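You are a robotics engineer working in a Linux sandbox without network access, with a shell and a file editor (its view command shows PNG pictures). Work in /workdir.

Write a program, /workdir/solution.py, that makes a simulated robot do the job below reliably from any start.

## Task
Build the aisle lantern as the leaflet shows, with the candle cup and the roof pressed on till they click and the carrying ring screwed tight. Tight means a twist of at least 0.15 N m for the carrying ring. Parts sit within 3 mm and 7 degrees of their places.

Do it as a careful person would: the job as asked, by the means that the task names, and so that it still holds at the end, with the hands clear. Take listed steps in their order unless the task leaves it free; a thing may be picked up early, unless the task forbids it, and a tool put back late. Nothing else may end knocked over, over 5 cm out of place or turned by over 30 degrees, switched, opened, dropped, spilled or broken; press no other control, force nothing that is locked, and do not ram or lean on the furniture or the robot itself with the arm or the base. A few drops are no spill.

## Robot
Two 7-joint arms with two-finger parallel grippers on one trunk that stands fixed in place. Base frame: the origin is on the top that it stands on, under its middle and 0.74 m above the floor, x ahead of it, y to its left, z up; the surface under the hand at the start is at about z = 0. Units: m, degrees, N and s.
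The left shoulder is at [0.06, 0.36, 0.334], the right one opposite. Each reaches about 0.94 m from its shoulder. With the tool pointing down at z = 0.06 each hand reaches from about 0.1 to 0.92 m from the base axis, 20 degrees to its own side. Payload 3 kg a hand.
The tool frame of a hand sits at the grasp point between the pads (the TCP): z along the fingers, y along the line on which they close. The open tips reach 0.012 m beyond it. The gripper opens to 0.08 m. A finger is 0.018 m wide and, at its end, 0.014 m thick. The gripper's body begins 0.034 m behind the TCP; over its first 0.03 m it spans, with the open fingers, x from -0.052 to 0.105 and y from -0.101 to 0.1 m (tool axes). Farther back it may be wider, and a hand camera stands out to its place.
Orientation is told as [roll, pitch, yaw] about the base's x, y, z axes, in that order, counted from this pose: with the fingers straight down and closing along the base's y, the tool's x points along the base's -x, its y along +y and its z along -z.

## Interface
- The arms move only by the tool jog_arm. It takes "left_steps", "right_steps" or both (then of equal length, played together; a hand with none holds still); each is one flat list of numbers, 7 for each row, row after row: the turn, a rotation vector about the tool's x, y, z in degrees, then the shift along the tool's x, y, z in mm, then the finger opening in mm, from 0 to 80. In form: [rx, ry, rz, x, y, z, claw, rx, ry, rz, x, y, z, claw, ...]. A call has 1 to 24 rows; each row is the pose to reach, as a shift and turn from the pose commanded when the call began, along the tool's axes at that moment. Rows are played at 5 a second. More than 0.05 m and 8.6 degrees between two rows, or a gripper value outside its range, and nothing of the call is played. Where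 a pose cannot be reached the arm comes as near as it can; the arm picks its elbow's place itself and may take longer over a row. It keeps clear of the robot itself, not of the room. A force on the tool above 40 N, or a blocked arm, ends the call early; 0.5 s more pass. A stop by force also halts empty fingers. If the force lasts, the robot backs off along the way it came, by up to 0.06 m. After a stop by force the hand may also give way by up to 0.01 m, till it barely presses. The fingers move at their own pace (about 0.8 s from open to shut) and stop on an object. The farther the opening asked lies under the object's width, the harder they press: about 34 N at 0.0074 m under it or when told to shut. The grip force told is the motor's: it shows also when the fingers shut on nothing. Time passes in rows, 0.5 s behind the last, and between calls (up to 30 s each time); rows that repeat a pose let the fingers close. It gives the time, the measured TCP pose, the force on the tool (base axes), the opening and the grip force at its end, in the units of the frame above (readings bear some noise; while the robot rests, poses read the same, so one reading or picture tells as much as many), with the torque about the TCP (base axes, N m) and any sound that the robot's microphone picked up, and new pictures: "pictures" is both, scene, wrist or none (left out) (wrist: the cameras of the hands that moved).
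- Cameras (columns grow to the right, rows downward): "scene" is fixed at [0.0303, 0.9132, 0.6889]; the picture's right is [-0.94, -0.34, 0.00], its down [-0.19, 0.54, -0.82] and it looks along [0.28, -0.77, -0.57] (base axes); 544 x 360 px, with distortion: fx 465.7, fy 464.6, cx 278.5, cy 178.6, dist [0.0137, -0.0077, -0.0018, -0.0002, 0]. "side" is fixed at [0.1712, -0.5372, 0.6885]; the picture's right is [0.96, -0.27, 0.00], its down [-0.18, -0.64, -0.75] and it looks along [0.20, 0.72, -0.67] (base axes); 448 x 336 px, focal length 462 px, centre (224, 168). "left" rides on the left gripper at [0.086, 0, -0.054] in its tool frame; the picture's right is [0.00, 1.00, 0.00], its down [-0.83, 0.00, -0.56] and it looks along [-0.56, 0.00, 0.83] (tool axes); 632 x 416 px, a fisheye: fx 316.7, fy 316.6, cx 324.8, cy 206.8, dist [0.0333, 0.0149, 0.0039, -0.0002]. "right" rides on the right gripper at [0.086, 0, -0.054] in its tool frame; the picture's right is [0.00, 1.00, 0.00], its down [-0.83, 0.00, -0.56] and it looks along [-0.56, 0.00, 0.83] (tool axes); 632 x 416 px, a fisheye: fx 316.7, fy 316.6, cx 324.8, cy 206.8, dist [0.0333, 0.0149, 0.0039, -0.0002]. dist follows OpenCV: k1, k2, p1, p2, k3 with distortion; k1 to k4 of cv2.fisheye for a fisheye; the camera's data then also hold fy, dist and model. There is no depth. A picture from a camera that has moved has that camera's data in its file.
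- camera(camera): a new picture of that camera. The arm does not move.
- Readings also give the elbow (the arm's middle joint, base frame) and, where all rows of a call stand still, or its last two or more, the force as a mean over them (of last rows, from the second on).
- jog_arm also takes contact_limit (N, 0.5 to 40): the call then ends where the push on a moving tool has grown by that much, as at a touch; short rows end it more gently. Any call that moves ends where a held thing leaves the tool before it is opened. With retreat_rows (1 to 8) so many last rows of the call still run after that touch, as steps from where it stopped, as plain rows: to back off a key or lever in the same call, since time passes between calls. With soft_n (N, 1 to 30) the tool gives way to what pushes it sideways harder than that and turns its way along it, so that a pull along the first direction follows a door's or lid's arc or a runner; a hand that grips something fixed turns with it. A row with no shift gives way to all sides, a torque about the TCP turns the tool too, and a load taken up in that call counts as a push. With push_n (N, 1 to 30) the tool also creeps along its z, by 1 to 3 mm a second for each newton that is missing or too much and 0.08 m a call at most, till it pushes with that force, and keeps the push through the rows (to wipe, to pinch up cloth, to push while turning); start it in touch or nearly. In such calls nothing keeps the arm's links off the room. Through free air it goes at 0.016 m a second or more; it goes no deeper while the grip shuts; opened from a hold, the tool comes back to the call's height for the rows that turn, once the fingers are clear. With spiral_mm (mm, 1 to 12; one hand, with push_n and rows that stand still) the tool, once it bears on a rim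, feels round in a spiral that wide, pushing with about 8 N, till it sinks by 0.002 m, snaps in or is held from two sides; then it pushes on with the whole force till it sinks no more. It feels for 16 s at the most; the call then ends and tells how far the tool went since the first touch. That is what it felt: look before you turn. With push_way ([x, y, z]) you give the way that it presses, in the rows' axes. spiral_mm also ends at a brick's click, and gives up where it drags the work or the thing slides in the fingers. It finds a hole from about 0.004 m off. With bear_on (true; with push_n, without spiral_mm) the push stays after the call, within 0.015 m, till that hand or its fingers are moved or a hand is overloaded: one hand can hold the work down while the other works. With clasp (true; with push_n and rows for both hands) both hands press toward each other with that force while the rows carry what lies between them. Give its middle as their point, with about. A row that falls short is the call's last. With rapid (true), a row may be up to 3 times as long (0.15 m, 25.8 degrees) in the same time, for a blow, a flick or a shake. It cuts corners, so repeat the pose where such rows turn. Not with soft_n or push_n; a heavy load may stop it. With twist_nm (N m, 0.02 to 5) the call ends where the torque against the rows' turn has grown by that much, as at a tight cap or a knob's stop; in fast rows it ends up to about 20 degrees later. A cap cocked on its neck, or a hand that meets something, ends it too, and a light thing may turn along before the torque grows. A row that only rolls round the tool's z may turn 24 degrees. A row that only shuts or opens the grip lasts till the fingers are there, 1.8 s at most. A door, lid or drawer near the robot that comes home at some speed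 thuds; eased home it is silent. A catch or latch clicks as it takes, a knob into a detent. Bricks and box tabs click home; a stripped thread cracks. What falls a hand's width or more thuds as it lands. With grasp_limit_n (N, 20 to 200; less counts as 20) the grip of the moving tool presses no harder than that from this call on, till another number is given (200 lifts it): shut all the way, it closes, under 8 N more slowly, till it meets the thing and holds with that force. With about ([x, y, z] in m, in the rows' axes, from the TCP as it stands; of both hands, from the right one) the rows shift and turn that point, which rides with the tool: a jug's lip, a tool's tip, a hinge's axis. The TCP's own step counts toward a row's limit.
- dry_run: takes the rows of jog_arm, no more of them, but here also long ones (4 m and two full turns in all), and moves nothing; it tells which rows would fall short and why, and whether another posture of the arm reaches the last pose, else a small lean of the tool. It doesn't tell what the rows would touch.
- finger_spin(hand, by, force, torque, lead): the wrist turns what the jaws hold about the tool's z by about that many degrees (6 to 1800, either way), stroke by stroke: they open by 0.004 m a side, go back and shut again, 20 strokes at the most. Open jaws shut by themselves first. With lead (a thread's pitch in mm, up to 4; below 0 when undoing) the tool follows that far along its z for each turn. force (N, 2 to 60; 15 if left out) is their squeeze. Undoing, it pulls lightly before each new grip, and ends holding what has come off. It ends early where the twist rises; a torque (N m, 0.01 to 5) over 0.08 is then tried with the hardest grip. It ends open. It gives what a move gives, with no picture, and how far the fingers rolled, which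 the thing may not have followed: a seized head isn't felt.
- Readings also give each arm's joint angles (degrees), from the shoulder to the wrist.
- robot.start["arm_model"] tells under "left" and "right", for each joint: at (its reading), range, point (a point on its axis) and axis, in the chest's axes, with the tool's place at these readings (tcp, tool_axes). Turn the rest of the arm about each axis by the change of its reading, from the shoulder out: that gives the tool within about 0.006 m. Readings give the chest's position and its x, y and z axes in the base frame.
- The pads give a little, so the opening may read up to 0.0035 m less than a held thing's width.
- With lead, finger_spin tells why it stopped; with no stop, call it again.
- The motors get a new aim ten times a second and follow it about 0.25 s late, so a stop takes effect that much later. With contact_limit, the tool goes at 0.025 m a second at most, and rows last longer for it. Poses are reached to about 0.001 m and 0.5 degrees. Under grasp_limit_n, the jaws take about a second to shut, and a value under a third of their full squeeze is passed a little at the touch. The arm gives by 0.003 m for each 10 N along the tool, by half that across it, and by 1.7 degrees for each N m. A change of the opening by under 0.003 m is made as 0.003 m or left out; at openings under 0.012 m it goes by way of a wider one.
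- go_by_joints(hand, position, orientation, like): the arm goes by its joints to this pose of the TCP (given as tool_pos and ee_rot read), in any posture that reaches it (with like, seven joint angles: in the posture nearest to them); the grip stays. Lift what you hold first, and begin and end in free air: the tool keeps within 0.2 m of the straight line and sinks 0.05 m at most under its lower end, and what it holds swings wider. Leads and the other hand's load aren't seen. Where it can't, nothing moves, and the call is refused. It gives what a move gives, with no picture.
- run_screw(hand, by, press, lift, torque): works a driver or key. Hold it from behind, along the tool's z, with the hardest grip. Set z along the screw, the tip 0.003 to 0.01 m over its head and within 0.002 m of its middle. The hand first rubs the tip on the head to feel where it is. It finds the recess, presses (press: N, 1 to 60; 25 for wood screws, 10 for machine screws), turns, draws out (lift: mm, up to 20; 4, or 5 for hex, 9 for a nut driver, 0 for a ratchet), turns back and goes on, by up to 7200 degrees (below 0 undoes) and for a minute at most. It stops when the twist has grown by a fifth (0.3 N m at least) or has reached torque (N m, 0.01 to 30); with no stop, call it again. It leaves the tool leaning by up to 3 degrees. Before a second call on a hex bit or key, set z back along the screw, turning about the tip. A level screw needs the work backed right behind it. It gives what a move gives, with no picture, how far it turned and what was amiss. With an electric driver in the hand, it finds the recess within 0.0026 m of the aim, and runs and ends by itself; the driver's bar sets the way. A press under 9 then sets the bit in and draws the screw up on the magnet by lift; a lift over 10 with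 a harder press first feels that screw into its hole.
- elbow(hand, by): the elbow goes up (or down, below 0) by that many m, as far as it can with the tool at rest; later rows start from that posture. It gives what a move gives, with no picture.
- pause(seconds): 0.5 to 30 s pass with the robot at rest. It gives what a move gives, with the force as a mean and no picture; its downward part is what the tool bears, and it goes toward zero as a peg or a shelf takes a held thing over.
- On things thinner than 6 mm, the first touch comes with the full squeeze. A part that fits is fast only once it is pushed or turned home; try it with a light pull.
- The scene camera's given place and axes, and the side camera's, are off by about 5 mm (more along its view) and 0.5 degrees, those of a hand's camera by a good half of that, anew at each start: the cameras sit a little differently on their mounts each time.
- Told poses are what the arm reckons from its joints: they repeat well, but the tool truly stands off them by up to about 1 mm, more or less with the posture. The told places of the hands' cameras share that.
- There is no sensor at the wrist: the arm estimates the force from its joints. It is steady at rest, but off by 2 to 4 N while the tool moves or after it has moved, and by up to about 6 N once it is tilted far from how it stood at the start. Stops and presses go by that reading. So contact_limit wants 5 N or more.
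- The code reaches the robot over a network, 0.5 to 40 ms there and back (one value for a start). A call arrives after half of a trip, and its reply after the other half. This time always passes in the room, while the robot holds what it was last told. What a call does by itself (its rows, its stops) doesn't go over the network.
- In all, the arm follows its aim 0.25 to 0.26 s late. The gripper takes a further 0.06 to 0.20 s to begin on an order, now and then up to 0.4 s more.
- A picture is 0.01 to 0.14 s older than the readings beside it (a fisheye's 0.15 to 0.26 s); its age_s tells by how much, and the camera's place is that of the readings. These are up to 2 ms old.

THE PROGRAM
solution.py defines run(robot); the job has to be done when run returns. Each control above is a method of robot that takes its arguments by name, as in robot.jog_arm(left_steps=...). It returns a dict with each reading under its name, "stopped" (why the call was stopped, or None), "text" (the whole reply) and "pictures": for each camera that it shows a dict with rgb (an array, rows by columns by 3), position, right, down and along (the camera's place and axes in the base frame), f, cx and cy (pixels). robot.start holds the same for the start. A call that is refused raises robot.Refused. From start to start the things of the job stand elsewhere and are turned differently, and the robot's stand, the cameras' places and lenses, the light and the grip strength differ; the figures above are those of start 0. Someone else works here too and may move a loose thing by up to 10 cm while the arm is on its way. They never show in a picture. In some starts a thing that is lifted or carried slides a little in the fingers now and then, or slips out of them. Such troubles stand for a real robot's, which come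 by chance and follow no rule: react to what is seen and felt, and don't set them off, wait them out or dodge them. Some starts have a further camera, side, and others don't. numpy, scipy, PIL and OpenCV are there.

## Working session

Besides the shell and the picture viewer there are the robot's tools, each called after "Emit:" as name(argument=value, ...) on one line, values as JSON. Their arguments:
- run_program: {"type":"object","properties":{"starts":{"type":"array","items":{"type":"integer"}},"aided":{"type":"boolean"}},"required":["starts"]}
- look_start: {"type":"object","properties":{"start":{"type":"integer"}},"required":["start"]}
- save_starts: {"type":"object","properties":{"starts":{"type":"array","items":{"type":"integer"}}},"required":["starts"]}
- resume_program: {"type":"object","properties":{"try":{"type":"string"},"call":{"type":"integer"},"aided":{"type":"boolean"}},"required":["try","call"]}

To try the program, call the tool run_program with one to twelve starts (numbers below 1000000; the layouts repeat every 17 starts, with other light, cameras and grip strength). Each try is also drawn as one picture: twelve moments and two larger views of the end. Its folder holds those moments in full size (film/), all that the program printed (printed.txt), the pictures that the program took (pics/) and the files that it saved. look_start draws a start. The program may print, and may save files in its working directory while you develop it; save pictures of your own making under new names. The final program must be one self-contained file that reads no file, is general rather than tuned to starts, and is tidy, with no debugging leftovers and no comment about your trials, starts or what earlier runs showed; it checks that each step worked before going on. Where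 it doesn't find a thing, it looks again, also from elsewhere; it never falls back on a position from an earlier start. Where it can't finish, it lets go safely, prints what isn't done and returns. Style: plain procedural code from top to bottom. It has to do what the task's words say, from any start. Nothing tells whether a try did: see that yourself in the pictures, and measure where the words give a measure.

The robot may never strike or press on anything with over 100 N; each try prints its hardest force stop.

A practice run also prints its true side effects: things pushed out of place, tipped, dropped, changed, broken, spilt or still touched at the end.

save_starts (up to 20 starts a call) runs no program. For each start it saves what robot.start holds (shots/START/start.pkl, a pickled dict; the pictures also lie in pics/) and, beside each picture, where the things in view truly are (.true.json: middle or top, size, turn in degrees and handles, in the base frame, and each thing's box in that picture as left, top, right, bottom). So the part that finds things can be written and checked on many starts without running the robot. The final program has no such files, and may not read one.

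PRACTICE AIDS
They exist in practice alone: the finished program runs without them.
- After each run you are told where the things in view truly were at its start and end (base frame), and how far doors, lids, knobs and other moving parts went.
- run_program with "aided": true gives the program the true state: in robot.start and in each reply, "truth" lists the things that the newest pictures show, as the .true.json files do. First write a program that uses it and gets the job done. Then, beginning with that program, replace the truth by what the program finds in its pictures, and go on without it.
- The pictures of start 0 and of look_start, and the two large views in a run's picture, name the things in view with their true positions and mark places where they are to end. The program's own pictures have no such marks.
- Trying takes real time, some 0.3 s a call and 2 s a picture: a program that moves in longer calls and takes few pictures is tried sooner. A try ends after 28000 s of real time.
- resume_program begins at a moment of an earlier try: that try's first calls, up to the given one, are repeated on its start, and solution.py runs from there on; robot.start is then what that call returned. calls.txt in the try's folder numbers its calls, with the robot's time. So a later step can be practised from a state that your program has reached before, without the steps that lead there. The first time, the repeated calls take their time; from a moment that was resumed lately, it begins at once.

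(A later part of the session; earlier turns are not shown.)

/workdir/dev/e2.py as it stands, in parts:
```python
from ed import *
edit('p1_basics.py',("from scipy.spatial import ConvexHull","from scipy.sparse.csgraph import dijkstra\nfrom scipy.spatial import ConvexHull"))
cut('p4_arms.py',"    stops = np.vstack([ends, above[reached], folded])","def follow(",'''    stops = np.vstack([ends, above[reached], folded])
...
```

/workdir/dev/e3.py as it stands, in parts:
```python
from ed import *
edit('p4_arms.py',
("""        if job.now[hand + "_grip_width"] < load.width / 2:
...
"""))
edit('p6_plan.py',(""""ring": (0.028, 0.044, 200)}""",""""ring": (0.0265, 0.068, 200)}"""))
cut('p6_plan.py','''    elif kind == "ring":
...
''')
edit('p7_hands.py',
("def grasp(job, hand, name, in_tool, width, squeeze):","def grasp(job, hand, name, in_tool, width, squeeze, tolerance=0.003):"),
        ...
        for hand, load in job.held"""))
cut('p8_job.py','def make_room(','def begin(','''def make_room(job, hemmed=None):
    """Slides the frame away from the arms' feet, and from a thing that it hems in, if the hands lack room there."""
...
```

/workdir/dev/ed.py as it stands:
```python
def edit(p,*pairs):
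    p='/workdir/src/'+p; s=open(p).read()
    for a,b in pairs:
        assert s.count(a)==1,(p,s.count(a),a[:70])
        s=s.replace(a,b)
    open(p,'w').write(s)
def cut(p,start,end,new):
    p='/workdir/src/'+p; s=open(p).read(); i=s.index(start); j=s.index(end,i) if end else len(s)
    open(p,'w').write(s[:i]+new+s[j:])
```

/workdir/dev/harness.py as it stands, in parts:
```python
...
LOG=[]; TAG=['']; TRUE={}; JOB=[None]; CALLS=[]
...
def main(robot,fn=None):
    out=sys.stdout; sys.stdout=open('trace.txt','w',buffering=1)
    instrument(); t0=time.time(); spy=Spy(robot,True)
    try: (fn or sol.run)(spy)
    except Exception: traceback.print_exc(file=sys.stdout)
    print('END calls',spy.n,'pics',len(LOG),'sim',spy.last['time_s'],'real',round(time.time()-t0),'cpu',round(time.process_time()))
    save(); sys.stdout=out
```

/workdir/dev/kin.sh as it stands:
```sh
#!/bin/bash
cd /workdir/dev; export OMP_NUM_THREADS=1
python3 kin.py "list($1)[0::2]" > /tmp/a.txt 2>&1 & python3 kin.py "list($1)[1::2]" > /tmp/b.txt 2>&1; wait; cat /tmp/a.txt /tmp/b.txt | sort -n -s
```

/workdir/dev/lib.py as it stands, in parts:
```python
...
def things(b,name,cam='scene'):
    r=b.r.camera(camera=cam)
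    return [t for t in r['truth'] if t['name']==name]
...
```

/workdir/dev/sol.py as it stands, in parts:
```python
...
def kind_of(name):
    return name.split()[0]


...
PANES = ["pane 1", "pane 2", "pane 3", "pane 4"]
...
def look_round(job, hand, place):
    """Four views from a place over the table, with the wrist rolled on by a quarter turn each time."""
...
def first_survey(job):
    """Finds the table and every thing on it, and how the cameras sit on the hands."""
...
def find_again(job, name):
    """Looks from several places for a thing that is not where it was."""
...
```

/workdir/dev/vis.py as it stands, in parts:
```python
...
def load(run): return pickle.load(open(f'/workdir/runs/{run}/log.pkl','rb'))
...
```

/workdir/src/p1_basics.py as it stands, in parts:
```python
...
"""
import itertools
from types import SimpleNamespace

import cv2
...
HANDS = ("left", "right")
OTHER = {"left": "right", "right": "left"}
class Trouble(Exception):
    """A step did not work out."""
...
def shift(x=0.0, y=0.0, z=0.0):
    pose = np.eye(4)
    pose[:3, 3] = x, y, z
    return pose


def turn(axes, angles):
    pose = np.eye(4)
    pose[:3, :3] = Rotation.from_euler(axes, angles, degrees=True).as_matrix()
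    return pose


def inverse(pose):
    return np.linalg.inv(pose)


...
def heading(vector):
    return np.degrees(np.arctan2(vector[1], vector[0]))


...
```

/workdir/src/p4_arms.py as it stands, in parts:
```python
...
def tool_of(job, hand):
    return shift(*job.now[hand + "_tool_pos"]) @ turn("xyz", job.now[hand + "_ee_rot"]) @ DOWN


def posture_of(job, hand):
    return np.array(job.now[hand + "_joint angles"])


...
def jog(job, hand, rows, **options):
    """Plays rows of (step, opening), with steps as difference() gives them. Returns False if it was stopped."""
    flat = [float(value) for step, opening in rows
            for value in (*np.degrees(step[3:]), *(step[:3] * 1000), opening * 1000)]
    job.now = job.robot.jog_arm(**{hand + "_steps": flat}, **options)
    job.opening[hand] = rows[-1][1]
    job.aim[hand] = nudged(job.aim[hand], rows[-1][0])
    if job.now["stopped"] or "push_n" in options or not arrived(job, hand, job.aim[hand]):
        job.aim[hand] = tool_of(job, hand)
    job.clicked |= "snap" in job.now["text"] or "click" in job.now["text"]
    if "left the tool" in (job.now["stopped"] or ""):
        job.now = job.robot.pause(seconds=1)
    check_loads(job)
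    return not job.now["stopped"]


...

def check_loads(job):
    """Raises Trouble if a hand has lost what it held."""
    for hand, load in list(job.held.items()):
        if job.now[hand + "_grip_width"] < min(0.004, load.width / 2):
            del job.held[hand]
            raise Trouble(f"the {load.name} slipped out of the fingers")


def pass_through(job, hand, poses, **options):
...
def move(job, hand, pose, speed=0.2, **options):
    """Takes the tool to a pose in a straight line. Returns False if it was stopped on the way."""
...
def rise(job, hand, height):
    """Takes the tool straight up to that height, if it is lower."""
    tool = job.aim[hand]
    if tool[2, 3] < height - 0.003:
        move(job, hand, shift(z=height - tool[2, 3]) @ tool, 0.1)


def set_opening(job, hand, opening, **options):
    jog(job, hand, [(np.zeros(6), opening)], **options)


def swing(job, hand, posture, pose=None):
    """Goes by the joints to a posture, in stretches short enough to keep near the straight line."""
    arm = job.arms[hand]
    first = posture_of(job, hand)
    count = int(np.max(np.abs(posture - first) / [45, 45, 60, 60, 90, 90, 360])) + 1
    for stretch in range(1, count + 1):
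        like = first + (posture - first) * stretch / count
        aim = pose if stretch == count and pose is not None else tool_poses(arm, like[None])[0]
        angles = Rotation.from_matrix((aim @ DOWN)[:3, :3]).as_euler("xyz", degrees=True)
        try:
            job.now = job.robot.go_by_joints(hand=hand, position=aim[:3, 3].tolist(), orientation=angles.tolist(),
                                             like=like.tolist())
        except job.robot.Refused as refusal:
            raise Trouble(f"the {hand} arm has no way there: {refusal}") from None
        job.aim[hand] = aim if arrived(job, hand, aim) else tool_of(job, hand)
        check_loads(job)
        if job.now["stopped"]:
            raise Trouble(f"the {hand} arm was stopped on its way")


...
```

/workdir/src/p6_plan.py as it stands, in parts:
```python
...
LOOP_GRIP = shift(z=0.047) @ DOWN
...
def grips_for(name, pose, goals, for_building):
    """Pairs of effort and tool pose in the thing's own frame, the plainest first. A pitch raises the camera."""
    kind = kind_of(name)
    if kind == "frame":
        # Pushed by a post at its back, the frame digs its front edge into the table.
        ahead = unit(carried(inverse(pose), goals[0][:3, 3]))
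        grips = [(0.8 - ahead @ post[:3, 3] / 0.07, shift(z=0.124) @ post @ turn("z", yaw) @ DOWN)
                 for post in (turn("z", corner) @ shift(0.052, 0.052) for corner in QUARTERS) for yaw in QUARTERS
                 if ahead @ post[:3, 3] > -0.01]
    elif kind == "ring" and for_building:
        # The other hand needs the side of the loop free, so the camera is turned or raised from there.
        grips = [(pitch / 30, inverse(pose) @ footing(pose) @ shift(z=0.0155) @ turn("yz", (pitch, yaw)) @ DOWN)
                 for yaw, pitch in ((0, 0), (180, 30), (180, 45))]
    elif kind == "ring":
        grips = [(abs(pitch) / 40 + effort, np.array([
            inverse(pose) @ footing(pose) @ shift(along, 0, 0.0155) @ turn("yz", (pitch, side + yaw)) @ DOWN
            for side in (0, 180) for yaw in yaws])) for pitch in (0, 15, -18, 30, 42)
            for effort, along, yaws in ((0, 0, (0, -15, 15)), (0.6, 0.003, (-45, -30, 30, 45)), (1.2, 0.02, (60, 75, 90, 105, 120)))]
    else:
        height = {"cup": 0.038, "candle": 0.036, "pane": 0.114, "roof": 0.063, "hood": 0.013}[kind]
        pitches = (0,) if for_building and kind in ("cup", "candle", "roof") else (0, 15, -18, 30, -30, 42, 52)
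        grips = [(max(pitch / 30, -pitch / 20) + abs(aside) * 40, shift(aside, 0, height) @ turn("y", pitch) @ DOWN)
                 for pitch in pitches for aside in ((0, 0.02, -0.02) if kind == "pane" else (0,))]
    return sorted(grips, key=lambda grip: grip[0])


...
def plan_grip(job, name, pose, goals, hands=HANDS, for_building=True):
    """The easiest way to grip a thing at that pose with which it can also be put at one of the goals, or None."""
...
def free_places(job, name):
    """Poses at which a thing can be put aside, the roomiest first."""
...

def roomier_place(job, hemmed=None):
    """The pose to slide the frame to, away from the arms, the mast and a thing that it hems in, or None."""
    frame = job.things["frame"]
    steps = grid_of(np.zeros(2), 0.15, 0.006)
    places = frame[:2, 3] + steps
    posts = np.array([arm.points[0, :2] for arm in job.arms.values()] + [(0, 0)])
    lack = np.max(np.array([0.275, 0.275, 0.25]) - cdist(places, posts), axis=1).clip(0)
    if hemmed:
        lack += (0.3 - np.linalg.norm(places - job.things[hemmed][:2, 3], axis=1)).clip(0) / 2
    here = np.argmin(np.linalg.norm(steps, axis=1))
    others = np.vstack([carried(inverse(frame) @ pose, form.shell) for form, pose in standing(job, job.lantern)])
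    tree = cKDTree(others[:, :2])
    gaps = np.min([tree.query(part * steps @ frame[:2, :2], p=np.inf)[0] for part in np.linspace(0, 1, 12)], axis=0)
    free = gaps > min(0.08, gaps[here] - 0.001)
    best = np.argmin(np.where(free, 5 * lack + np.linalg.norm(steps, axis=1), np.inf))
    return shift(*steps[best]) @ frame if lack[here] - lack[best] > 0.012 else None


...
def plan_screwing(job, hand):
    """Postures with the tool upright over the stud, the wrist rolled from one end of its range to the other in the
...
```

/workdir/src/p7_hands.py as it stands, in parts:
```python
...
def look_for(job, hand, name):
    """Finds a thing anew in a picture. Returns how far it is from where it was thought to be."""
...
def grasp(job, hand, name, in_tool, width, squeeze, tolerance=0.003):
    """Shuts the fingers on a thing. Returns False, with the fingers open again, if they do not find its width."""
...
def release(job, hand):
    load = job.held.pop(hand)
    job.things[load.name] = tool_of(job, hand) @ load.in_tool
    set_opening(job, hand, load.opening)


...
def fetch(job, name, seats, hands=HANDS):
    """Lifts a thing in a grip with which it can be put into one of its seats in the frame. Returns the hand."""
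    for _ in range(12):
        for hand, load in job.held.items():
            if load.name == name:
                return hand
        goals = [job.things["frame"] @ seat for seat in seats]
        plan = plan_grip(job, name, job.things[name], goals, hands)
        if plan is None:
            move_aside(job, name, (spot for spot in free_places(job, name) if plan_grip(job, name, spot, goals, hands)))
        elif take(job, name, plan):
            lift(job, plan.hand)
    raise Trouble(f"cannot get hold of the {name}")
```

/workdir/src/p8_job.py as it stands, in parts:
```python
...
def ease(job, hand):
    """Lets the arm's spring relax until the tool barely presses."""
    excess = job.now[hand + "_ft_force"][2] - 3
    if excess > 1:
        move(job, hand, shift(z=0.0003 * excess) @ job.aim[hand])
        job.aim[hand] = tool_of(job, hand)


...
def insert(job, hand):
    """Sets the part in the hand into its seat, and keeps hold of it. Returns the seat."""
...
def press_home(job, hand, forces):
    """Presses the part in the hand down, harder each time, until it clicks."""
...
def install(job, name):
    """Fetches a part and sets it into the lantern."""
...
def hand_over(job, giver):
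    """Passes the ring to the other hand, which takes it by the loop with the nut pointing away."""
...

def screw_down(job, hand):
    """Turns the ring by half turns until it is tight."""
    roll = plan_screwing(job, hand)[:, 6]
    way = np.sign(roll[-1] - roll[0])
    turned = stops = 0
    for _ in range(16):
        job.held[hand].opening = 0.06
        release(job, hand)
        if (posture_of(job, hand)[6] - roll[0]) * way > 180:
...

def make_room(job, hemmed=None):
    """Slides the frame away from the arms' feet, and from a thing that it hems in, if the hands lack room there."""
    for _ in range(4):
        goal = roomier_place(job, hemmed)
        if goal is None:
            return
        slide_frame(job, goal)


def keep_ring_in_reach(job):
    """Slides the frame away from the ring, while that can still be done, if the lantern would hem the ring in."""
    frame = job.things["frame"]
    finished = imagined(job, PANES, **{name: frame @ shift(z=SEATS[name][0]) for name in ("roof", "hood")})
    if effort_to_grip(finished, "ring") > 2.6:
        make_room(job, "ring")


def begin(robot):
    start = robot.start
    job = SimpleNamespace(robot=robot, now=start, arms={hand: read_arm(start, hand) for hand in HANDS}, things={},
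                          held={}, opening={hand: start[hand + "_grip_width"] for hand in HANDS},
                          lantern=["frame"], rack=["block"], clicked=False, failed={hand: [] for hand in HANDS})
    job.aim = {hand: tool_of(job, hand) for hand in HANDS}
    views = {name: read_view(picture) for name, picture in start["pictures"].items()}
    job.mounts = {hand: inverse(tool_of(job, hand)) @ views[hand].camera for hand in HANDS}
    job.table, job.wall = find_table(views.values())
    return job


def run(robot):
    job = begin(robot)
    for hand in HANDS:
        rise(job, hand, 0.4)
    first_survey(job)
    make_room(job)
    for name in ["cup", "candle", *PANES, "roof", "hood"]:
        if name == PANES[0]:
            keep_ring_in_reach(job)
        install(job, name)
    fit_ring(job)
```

View /workdir/start0/pics/000_scene.png

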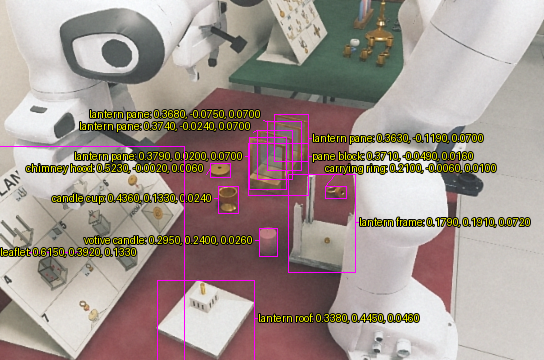

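```bash
cd /workdir; ls runs runs/023_start8 view; cat runs/023_start8/trace.txt | tail -50; cat dev/calls.py dev/tr.py dev/sheet.py dev/truth.py
```

```text
runs:
002_start1
003_start1
004_start8
005_start0
006_start11
007_start11
008_start11
009_start11
010_start11
011_start3
012_start8
013_start0
014_start0
014_start10
014_start14
014_start3
015_start11
016_start11
017_start11
017_start12
017_start7
018_start0
018_start1
018_start2
018_start3
018_start4
018_start5
018_start6
018_start7
018_start8
019_start10
019_start11
019_start12
019_start13
019_start14
019_start15
019_start16
019_start9
020_start10
020_start6
021_start8
022_start1
022_start13
022_start7
022_start8
023_start1
023_start13
023_start7
023_start8

runs/023_start8:
calls.txt
film
film.png
log.pkl
pics
printed.txt
solution.py
state.pkl
trace.txt

view:
all_left.png
all_right.png
all_scene.png
all_side.png
leaf.png
s.png
s2.png
t.png
pressed 28 True 0.1346 [-4.5, -7.7, 24.3]
  #43 look l hood moved 2.8 err(-0.3,-0.0,0.0;0)
  #44 look l hood moved 0.5 err(-0.1,0.4,0.0;0)
take hood left cost 0.4 lean 0 -> True 0.0527 t 377.0
  #45 look l roof moved 0.9 err(0.5,0.3,0.0;-0) | hood err(0.1,-0.1,-0.5;0)
  #46 look l roof moved 0.2 err(0.5,0.5,0.0;-0) | hood err(0.5,0.5,-0.7;0)
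hood down -0.0002 [-0.6, 1.4, 0.6] False
  #47 look l roof moved 0.2 err(0.6,0.5,0.0;-0) | hood err(0.9,-0.1,-0.2;0)
hood seated [ 0.2  0.4 -0.2] [-0.2 -0.4 -0.1]
  #48 look r ring moved 5.2 err(1.1,0.8,-1.7;0)
  #49 look r ring moved 0.6 err(0.6,0.9,-1.7;0)
take ring right cost 2.9 lean 40 -> True 0.0273 t 426.0
put down
  #52 look r ring moved 15.1 err(-1.5,-1.2,-1.0;0)
take ring right cost 0.2 lean 0 -> False 0.0443 t 446.6
  #53 look r ring moved 0.4 err(-1.6,-0.8,-1.0;0)
  #54 look r ring moved 1.1 err(-1.4,-1.1,-1.0;0)
take ring right cost 0.2 lean 0 -> True 0.0254 t 461.4
ring seen [0.61 0.46 0.55 0.38 0.39] [ 0.     -0.0003  0.0002 -0.0031 -0.0019  0.0584]
handed over
  #58 look l roof moved 0.7 err(0.4,-0.1,0.0;-0) | ring err(-1.3,0.2,0.5;0)
  #59 look l roof moved 0.5 err(0.7,0.3,0.0;-0) | ring err(-1.0,-0.0,1.5;0)
rim 0.0081
  [299 t503 ins ring] ['stopped in row 5 (left hand): it sank and bears again, or is held from two sides; the comm']
ring down 0.001 [-0.1, -0.4, 0.2] False
  #60 look l roof moved 0.2 err(0.6,0.3,-0.0;-0) | ring err(-0.4,0.6,1.4;0)
ring seated [ 1.  -0.1  0.9] [0.  1.3 0.2]
  #61 look l roof moved 0.2 err(0.7,0.3,-0.0;-0)
stroke 180 180 180 False 0.2652 [-5.0, 4.0, 11.9] -0.07 [-0.08, 0.12, -0.16]
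  #62 look l roof moved 0.3 err(0.4,0.4,-0.0;-0)
  [315 t534 screw] ['heard: pop']
stroke 180 180 360 False 0.2629 [-3.3, 5.2, 11.4] -0.19 [-0.11, -0.1, 0.02]
  #63 look l roof moved 1.2 err(0.1,0.1,-0.0;-1)
  [323 t549 screw] ['heard: snap', 'stopped in row 17 (left hand): the torque grew by the amount asked; the commanded pose is ']
stroke 180 120 480 True 0.2616 [-2.3, 2.4, -0.2] -0.23 [-0.09, -0.12, 0.13]
  #64 look l roof moved 1.0 err(-0.5,0.3,-0.0;-0)
stroke 180 180 660 False 0.2629 [-3.9, 8.1, 11.9] -0.13 [-0.28, 0.15, -0.19]
  #65 look l roof moved 0.3 err(-0.5,0.2,-0.0;-0)
  [338 t575 screw] ['stopped in row 12 (left hand): the torque grew by the amount asked; the commanded pose is ']
stroke 180 86 747 True 0.2603 [-0.3, 1.3, -0.4] -0.17 [-0.02, -0.09, 0.08]
  #66 look l roof moved 0.3 err(-0.3,0.3,-0.0;-0)
stroke 180 180 926 False 0.2627 [-3.1, 3.8, 12.4] 0.02 [0.15, 0.12, -0.05]
  #67 look l roof moved 0.2 err(-0.2,0.3,-0.0;-0)
  [352 t599 screw] ['stopped in row 24 (left hand): the torque grew by the amount asked; the commanded pose is ']
stroke 180 171 1097 True 0.2599 [-3.3, 0.8, 2.1] 0.0 [0.21, -0.23, -0.11]
  #68 look l roof moved 0.4 err(0.0,-0.1,-0.0;-0)
  [359 t608 screw] ['stopped in row 2 (left hand): the torque grew by the amount asked; the commanded pose is n']
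stroke 180 2 1099 True 0.2623 [-2.4, 1.0, 0.2] -0.02 [0.0, 0.0, -0.34]
ring foot 0.21713143172103044
END calls 363 pics 70 sim 612.6 real 1179 cpu 63
import sys,pickle,numpy as np
S,C=pickle.load(open(f'/workdir/runs/{sys.argv[1]}/state.pkl','rb'))
a,b=int(sys.argv[2]),int(sys.argv[3]); full=len(sys.argv)>4
for i in range(a,min(b,len(C))+1):
    tag,n,k,r=C[i-1]
    if n in('camera',): continue
    h=k.get('hand') or ('left' if 'left_steps' in k else 'right' if 'right_steps' in k else None)
    if h is None: continue
    st=k.get(h+'_steps'); o={x:(np.round(y,2).tolist() if isinstance(y,list) else y) for x,y in k.items() if 'steps' not in x and x not in('hand','position','orientation','like')}
    print(i,tag,n[:3],h[0],f't{r["time_s"]:.1f}',(len(st)//7,np.round(st[-7:],1).tolist()) if st else '',o,r[h+'_tool_pos'],r[h+'_ee_rot'],'F',r[h+'_ft_force'],'T',r[h+'_ft_torque'],'w',r[h+'_grip_width'],[l[:60] for l in r['text'].split('\n') if l.startswith('heard')],(r['stopped'] or '')[:60])
    if full: print(r['text'])
import sys,pickle
L=pickle.load(open(f'/workdir/runs/{sys.argv[1]}/log.pkl','rb'))
names=sys.argv[3].split(',')
for i in eval(sys.argv[2]):
    print(i,L[i][0],L[i][2].get('time_s'),[(t['name'].split()[-1],t['centre'],t['yaw'],t['tilt']) for t in L[i][2]['truth'] if any(n in t['name'] for n in names)])
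import sys,pickle,cv2,numpy as np
def sheet(ims,out,cols=3,scale=1.0,labels=None):
    ims=[cv2.resize(i,None,fx=scale,fy=scale,interpolation=cv2.INTER_CUBIC if scale>=1 else cv2.INTER_AREA) for i in ims]
    H=max(i.shape[0] for i in ims);W=max(i.shape[1] for i in ims)
    rows=(len(ims)+cols-1)//cols
    S=np.zeros((H*rows,W*cols,3),np.uint8)
    for k,i in enumerate(ims):
        y,x=k//cols*H,k%cols*W
        S[y:y+i.shape[0],x:x+i.shape[1]]=i
        cv2.putText(S,str(labels[k] if labels else k),(x+5,y+20),0,0.6,(0,255,0),2)
    cv2.imwrite(out,S)
if __name__=='__main__':
    L=pickle.load(open(sys.argv[1],'rb'))
    idx=eval(sys.argv[2]) if len(sys.argv)>2 and sys.argv[2]!='all' else range(len(L))
    cols=int(sys.argv[3]) if len(sys.argv)>3 else 3
    sc=float(sys.argv[4]) if len(sys.argv)>4 else 1
    crop=eval(sys.argv[5]) if len(sys.argv)>5 else None
    ims=[L[i][2]['pictures'][L[i][1]]['rgb'][...,::-1] for i in idx]
    if crop: ims=[i[crop[1]:crop[3],crop[0]:crop[2]] for i in ims]
    sheet(ims,'/workdir/view/s.png',cols,sc,[f'{i} {L[i][0]}' for i in idx])
import json,glob,pickle,numpy as np
import sol
from sol import *
NAMES={'lantern frame':'frame','votive candle':'candle','lantern pane':'pane','chimney hood':'hood','candle cup':'cup','lantern roof':'roof','carrying ring':'ring','leaflet':'leaflet','pane block':'block'}
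def true_pose(t):
    k=NAMES[t['name']]; c=t['centre']
    if k=='ring' and t['tilt']>20:
        R=turn('z',t['yaw'])@turn('x',t['tilt'])
        return shift(*c)@R@shift(z=-0.0275)
    return shift(c[0],c[1],c[2]-t['size'][2]/2 if k!='leaflet' else 0)@turn('z',t['yaw'])
def true_things(ts):
    out={}; n=0
    for t in ts:
        if t['name'] not in NAMES: continue
        k=NAMES[t['name']]
        if k=='pane': n+=1; k=f'pane {n}'
        out[k]=true_pose(t)
    return out
def layout(s):
    best={}; panes=[]
    for f in sorted(glob.glob(f'/workdir/shots/{s%17}/pics/*.true.json')):
        for t in json.load(open(f))['things']:
            if t['name']=='lantern pane':
                if not any(p['centre']==t['centre'] for p in panes): panes.append(t)
            else: best[t['name']]=t
    return true_things(list(best.values())+panes)
def fake_job(s):
    st=pickle.load(open(f'/workdir/shots/{s}/start.pkl','rb'))
    job=SimpleNamespace(robot=None,now=st,arms={h:read_arm(st,h) for h in HANDS},things=layout(s),held={},opening={h:0.08 for h in HANDS},wall=np.array([1,0,0,0.75]))
    job.lantern=['frame']; job.failed={h:[] for h in HANDS}; job.rack=['block']+PANES
    return job
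```

```bash
cd /workdir/dev; cat > /tmp/e.py <<'EOF'
import sys; sys.path.insert(0,'/workdir/dev')
from ed import *
edit('p6_plan.py',('(0, 15, -18, 30, -30, 42, 52)','(0, 15, -18, 30, -30, 42, 52, 62)'),
('def roomier_place(','''def handy_places(job, name, goals, hands):
    """Yields the free places from which a thing can be taken to one of the goals, the awkward ones last."""
    awkward = []
    for spot in free_places(job, name):
        plan = plan_grip(job, name, spot, goals, hands)
        if plan and plan.cost < 1.2:
            yield spot
        elif plan:
            awkward.append((plan.cost, spot))
    for _, spot in sorted(awkward, key=lambda pair: pair[0]):
        yield spot


def roomier_place('''))
edit('p7_hands.py',('(spot for spot in free_places(job, name) if plan_grip(job, name, spot, goals, hands))','handy_places(job, name, goals, hands)'))
edit('p4_arms.py',('''    job.clicked |= "snap" in job.now["text"] or "click" in job.now["text"]
    if "left the tool"''','''    listen(job)
    if "left the tool"'''),
('''def check_loads(job):
    """Raises Trouble if a hand has lost what it held."""
''','''def listen(job):
    """Notes whether a snap fit has clicked home, or popped open again."""
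    for sound in re.findall("snap|click|pop", " ".join(re.findall("heard:.*", job.now["text"]))):
        job.clicked = sound != "pop"
        job.popped = sound == "pop"


def check_loads(job):
    """Raises Trouble if a hand has lost what it held, and notes where that was."""
'''),
('''            del job.held[hand]
''','''            del job.held[hand]
            job.things[load.name] = tool_of(job, hand) @ load.in_tool
            job.fallen = load.name
'''),
('''else tool_of(job, hand)
        check_loads(job)''','''else tool_of(job, hand)
        listen(job)
        check_loads(job)'''))
edit('p1_basics.py',('import itertools\n','import itertools\nimport re\n'))
cut('p8_job.py','def screw_down(','def make_room(','''def twist(job, hand, angle, sink, rows, **options):
    """Sinks the tool that far, so that it bears on the lantern, and turns it. Returns the angle that it turned."""
    before = tool_of(job, hand)
    jog(job, hand, [(np.r_[0, 0, sink, 0, 0, np.radians(part)], 0) for part in np.linspace(0, angle, rows)], **options)
    return (heading(before[:3, 0]) - heading(tool_of(job, hand)[:3, 0]) + 30) % 360 - 30


def let_go_of_ring(job, hand):
    """Opens the fingers. Returns the torque with which the ring held against them until then."""
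    torque = job.now[hand + "_ft_torque"][2]
    job.held[hand].opening = 0.06
    release(job, hand)
    job.aim[hand] = tool_of(job, hand)
    return torque - job.now[hand + "_ft_torque"][2]


def screw_down(job, hand):
    """Turns the ring by half turns until it is tight."""
    roll = plan_screwing(job, hand)[:, 6]
    way = np.sign(roll[-1] - roll[0])
    turned, sink = 0, 0.0015
    let_go_of_ring(job, hand)
    for _ in range(16):
        if (posture_of(job, hand)[6] - roll[0]) * way > 180:
            jog(job, hand, [(np.radians([0, 0, 0, 0, 0, -22.5 * min(row, 8)]), 0.06) for row in range(1, 10)])
        if look_for(job, hand, "roof") > 0.006:
            sink = 0.0035
        foot = max(0.215, 0.219 - 0.00125 * turned / 360)
        yaw = heading(-tool_of(job, hand)[:3, 0])
        move(job, hand, shift(*job.things["roof"][:2, 3], foot) @ turn("z", yaw) @ LOOP_GRIP, contact_limit=8)
        t0 = job.now[hand + "_ft_force"], job.now[hand + "_ft_torque"]
        if not grasp(job, hand, "ring", inverse(LOOP_GRIP), 0.0055, 200):
            raise Trouble("the fingers missed the ring's loop")
        print("  before", t0, "gripped", job.now[hand + "_ft_force"], job.now[hand + "_ft_torque"], job.now[hand + "_tool_pos"])
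        if job.popped:
            press_home(job, hand, (28, 30))
            ease(job, hand)
        stroke = min(180, (roll[-1] - posture_of(job, hand)[6]) * way)
        angle = twist(job, hand, stroke, sink, 24, twist_nm=0.45)
        print("stroke", round(stroke), round(angle), round(turned + angle), bool(job.now["stopped"]), job.now[hand + "_ft_force"], job.now[hand + "_ft_torque"], job.now[hand + "_tool_pos"])
        if job.now["stopped"]:
            angle += twist(job, hand, 6, sink, 7)
            print("  more", round(angle), job.now[hand + "_ft_force"], job.now[hand + "_ft_torque"], job.now[hand + "_tool_pos"])
        turned += angle
        torque = let_go_of_ring(job, hand)
        print("  held against", round(torque, 2), job.now[hand + "_ft_force"], job.now[hand + "_ft_torque"], job.now[hand + "_tool_pos"])
        if torque > 0.24 and turned > 800:
            return
    raise Trouble("the ring does not get tight")


def fit_ring(job):
    """Fetches the ring, sets it on the stud and screws it tight."""
    givers = [OTHER[hand] for hand in HANDS if plan_screwing(job, hand) is not None]
    hand = fetch(job, "ring", [], givers)
    if job.held[hand].width > 0.015:
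        hand_over(job, hand)
        hand = OTHER[hand]
    insert(job, hand)
    ease(job, hand)
    screw_down(job, hand)
    job.lantern.append("ring")
    rise(job, hand, 0.36)


''')
edit('p8_job.py',('clicked=False, failed','clicked=False, popped=False, fallen=None,\n                          failed'))
cut('p8_job.py','def run(robot):',None,'''def recover(job):
    """Takes the hands up after a step has failed, and looks for what has fallen."""
    for hand in HANDS:
        if hand not in job.held:
            set_opening(job, hand, max(job.opening[hand], 0.03))
        rise(job, hand, 0.3)
    if job.fallen:
        name, job.fallen = job.fallen, None
        find_fallen(job, name)


def find_fallen(job, name):
    job.things[name] = shift(*job.things[name][:2, 3])
    find_again(job, name)


def build(job, name):
    if name == "frame":
        make_room(job)
    elif name == "ring":
        fit_ring(job)
    else:
        if name == PANES[0]:
            keep_ring_in_reach(job)
        install(job, name)


def run(robot):
    job = begin(robot)
    for hand in HANDS:
        rise(job, hand, 0.4)
    first_survey(job)
    for name in ["frame", "cup", "candle", *PANES, "roof", "hood", "ring"]:
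        for attempt in range(4):
            try:
                if attempt:
                    recover(job)
                build(job, name)
                break
            except Trouble as trouble:
                print("Trouble:", trouble)
        else:
            print("Not done:", name)
            return
''')
EOF
python3 /tmp/e.py && python3 build.py && time ./kin.sh "range(17)"
```

```text
1735 lines
0  fr:r-0.1/-0 cu:r0.5/-0 ca:r1.9/-0 pa:r0.9/-0 pa:r0.9/-0 pa:r0.9/-0 pa:l1.9/15 ro:l1.3/30 > ro:r0.1/-0 ho:r0.2/-0 ri:l2.2/-18 > ri:l0.2/-0 (26s)
1  cu:r0.5/-0 ca:r0.6/-0 pa:r0.9/-0 pa:r0.9/-0 pa:l1.0/-0 pa:l0.2/-0 ro:r0.8/-0 ho:l0.7/-0 ri:l1.8/-0 > ri:r0.3/-0 (21s)
2  cu:r0.5/-0 ca:r1.5/-0 fr:l0.1/-0 pa:l0.9/-0 pa:l0.9/-0 pa:l0.9/-0 pa:l0.2/-0 ro:r0.3/-0 ho:l1.2/15 ri:r2.5/30 > ri:l0.2/-0 (19s)
3  cu:r1.6/-18 > cu:l0.6/-0 ca:l0.8/-0 pa:l0.9/-0 pa:l0.9/-0 pa:l0.9/-0 pa:l0.2/-0 ro:l0.6/-0 ho:l0.3/-0 ri:l3.8/30 > ri:l0.2/-0 (19s)
4  fr:l-0.1/-0 cu:r3.2/42 > cu:r0.6/-0 ca:r1.9/-0 pa:r0.9/-0 pa:r0.9/-0 pa:r0.9/-0 pa:r0.2/-0 ro:r0.0/-0 ho:l0.3/-0 ri:r4.4/-18 > ri:r0.8/-0 (35s)
5  cu:l4.2/62 > cu:r0.6/-0 fr:r-0.2/-0 ca:r1.9/30 > ca:r0.7/-0 pa:r0.9/-0 pa:r0.9/-0 pa:r0.9/-0 pa:r0.3/-0 ro:l1.0/-0 ho:r0.3/-0 ri:l0.5/-0 (27s)
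6  fr:r0.2/-0 cu:r0.7/-0 ca:l2.5/52 > ca:r0.7/-0 pa:r0.9/-0 pa:r1.0/-0 pa:r1.7/15 pa:l2.4/15 ro:l0.8/15 > ro:r0.8/-0 ho:r1.2/15 ri:l1.8/15 > ri:l0.1/-0 (34s)
7  cu:r0.5/-0 ca:l1.2/-0 pa:l0.9/-0 pa:l0.9/-0 pa:r1.0/-0 pa:r0.2/-0 ro:r0.8/15 > ro:r0.1/-0 ho:r0.3/-0 ri:r0.3/-0 (10s)
8  cu:r1.6/-0 ca:r0.7/-0 pa:r0.9/-0 pa:r0.9/-0 pa:r0.9/-0 pa:r0.3/-0 ro:r0.0/-0 ho:l0.4/-0 ri:r1.1/-18 > ri:l0.1/-0 (13s)
9  cu:r1.7/-18 > cu:r0.5/-0 ca:r1.0/-0 pa:r0.9/-0 pa:r0.9/-0 pa:l1.0/-0 pa:l0.2/-0 ro:l1.6/30 > ro:l0.1/-0 ho:r0.4/-0 ri:r0.3/-0 (21s)
10  fr:r-0.2/-0 cu:r0.5/-0 ca:r1.2/15 > ca:r0.7/-0 pa:r0.9/-0 pa:r0.9/-0 pa:r1.1/-0 pa:r0.6/-0 ro:l0.2/-0 > ro:r0.7/-0 ho:r0.8/15 ri:l0.9/-0 (19s)
11  fr:r-0.2/-0 cu:r0.6/-0 ca:r0.6/-0 pa:r0.9/-0 pa:r0.9/-0 pa:r0.9/-0 pa:r0.2/-0 ro:r0.1/-0 ho:r0.3/-0 ri:l2.5/15 > ri:l1.0/-0 (25s)
12  cu:r1.6/-18 > cu:r0.5/-0 ca:r1.0/-0 pa:r0.9/-0 pa:r0.9/-0 pa:l1.0/-0 pa:r1.1/15 ro:r0.1/-0 ho:l0.7/-0 ri:r1.0/15 > ri:r0.1/-0 (20s)
13  fr:r-0.1/-0 cu:r0.6/-0 ca:l0.9/15 > ca:r0.7/-0 pa:r0.9/-0 pa:r0.9/-0 pa:r0.9/-0 pa:r0.9/15 ro:l1.9/42 > ro:r0.1/-0 ho:r1.0/15 ri:l0.3/-0 (17s)
14  cu:r1.0/-0 ca:r0.7/-0 pa:r0.9/-0 pa:r0.9/-0 pa:l1.0/-0 pa:l1.6/15 ro:l0.4/-0 ho:r0.4/-0 ri:r3.4/-18 > ri:r0.3/-0 (24s)
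15  cu:r0.7/-0 ca:r1.7/-18 > ca:r0.7/-0 pa:r0.9/-0 pa:r0.9/-0 pa:r0.9/-0 pa:r0.5/-0 ro:l1.6/30 > ro:l0.9/-0 ho:r0.8/-0 ri:r0.3/-0 (18s)
16  fr:r-0.2/-0 cu:r1.2/15 > cu:r0.5/-0 ca:r0.7/-0 pa:r1.0/-0 pa:r1.9/-0 pa:l2.2/-0 pa:l1.7/15 ro:l0.2/-0 > ro:r0.1/-0 ho:r0.6/-0 ri:l1.7/15 > ri:r0.1/-0 (25s)
real	3m35.833s
user	6m10.113s
sys	0m1.792s
```

```bash
cd /workdir/dev; cat >> harness.py <<'EOF'
SKIP=set()
def skip_fallen(spy):
    ff=sol.find_fallen; inst=sol.install
    def find_fallen(job,name):
        at=job.things[name][:3,3].copy(); hand='left' if at[1]>0.05 else 'right'
        print('FALLEN',name,np.round(at,3)); n0=len(LOG)
        place=np.array([*at[:2],0.33]); b=job.arms[hand].points[0,:2]; d=np.linalg.norm(place[:2]-b)
        if d<0.33: place[:2]=b+(place[:2]-b)/d*0.33
        try: sol.look_round(job,hand,place)
        except sol.Trouble as t: print(t)
        ts={}
        for l in LOG[n0:]:
            for t in l[2].get('truth') or []:
                if sol.kind_of(name) in t['name']: ts[str(t['centre'])]=t
        for t in ts.values(): print('   truth',t['name'],t['centre'],t['yaw'],t['tilt'])
        bad=sol.kind_of(name)=='pane' or name!='ring' and any(t['tilt']>15 for t in ts.values() if truth.NAMES[t['name']]==name)
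        if bad:
            SKIP.add(name); job.things[name]=sol.shift(5,5,0)
            if name in job.rack: job.rack.remove(name)
        else: ff(job,name)
    sol.find_fallen=find_fallen
    sol.install=lambda job,name: None if name in SKIP else inst(job,name)
def batch(spy):
    skip_fallen(spy); sol.run(spy)
EOF
cat > ../solution.py <<'EOF'
import sys
sys.path.insert(0,'/workdir/dev')
import harness
def run(robot): harness.main(robot,harness.batch)
EOF
```

```text
(no output)
```

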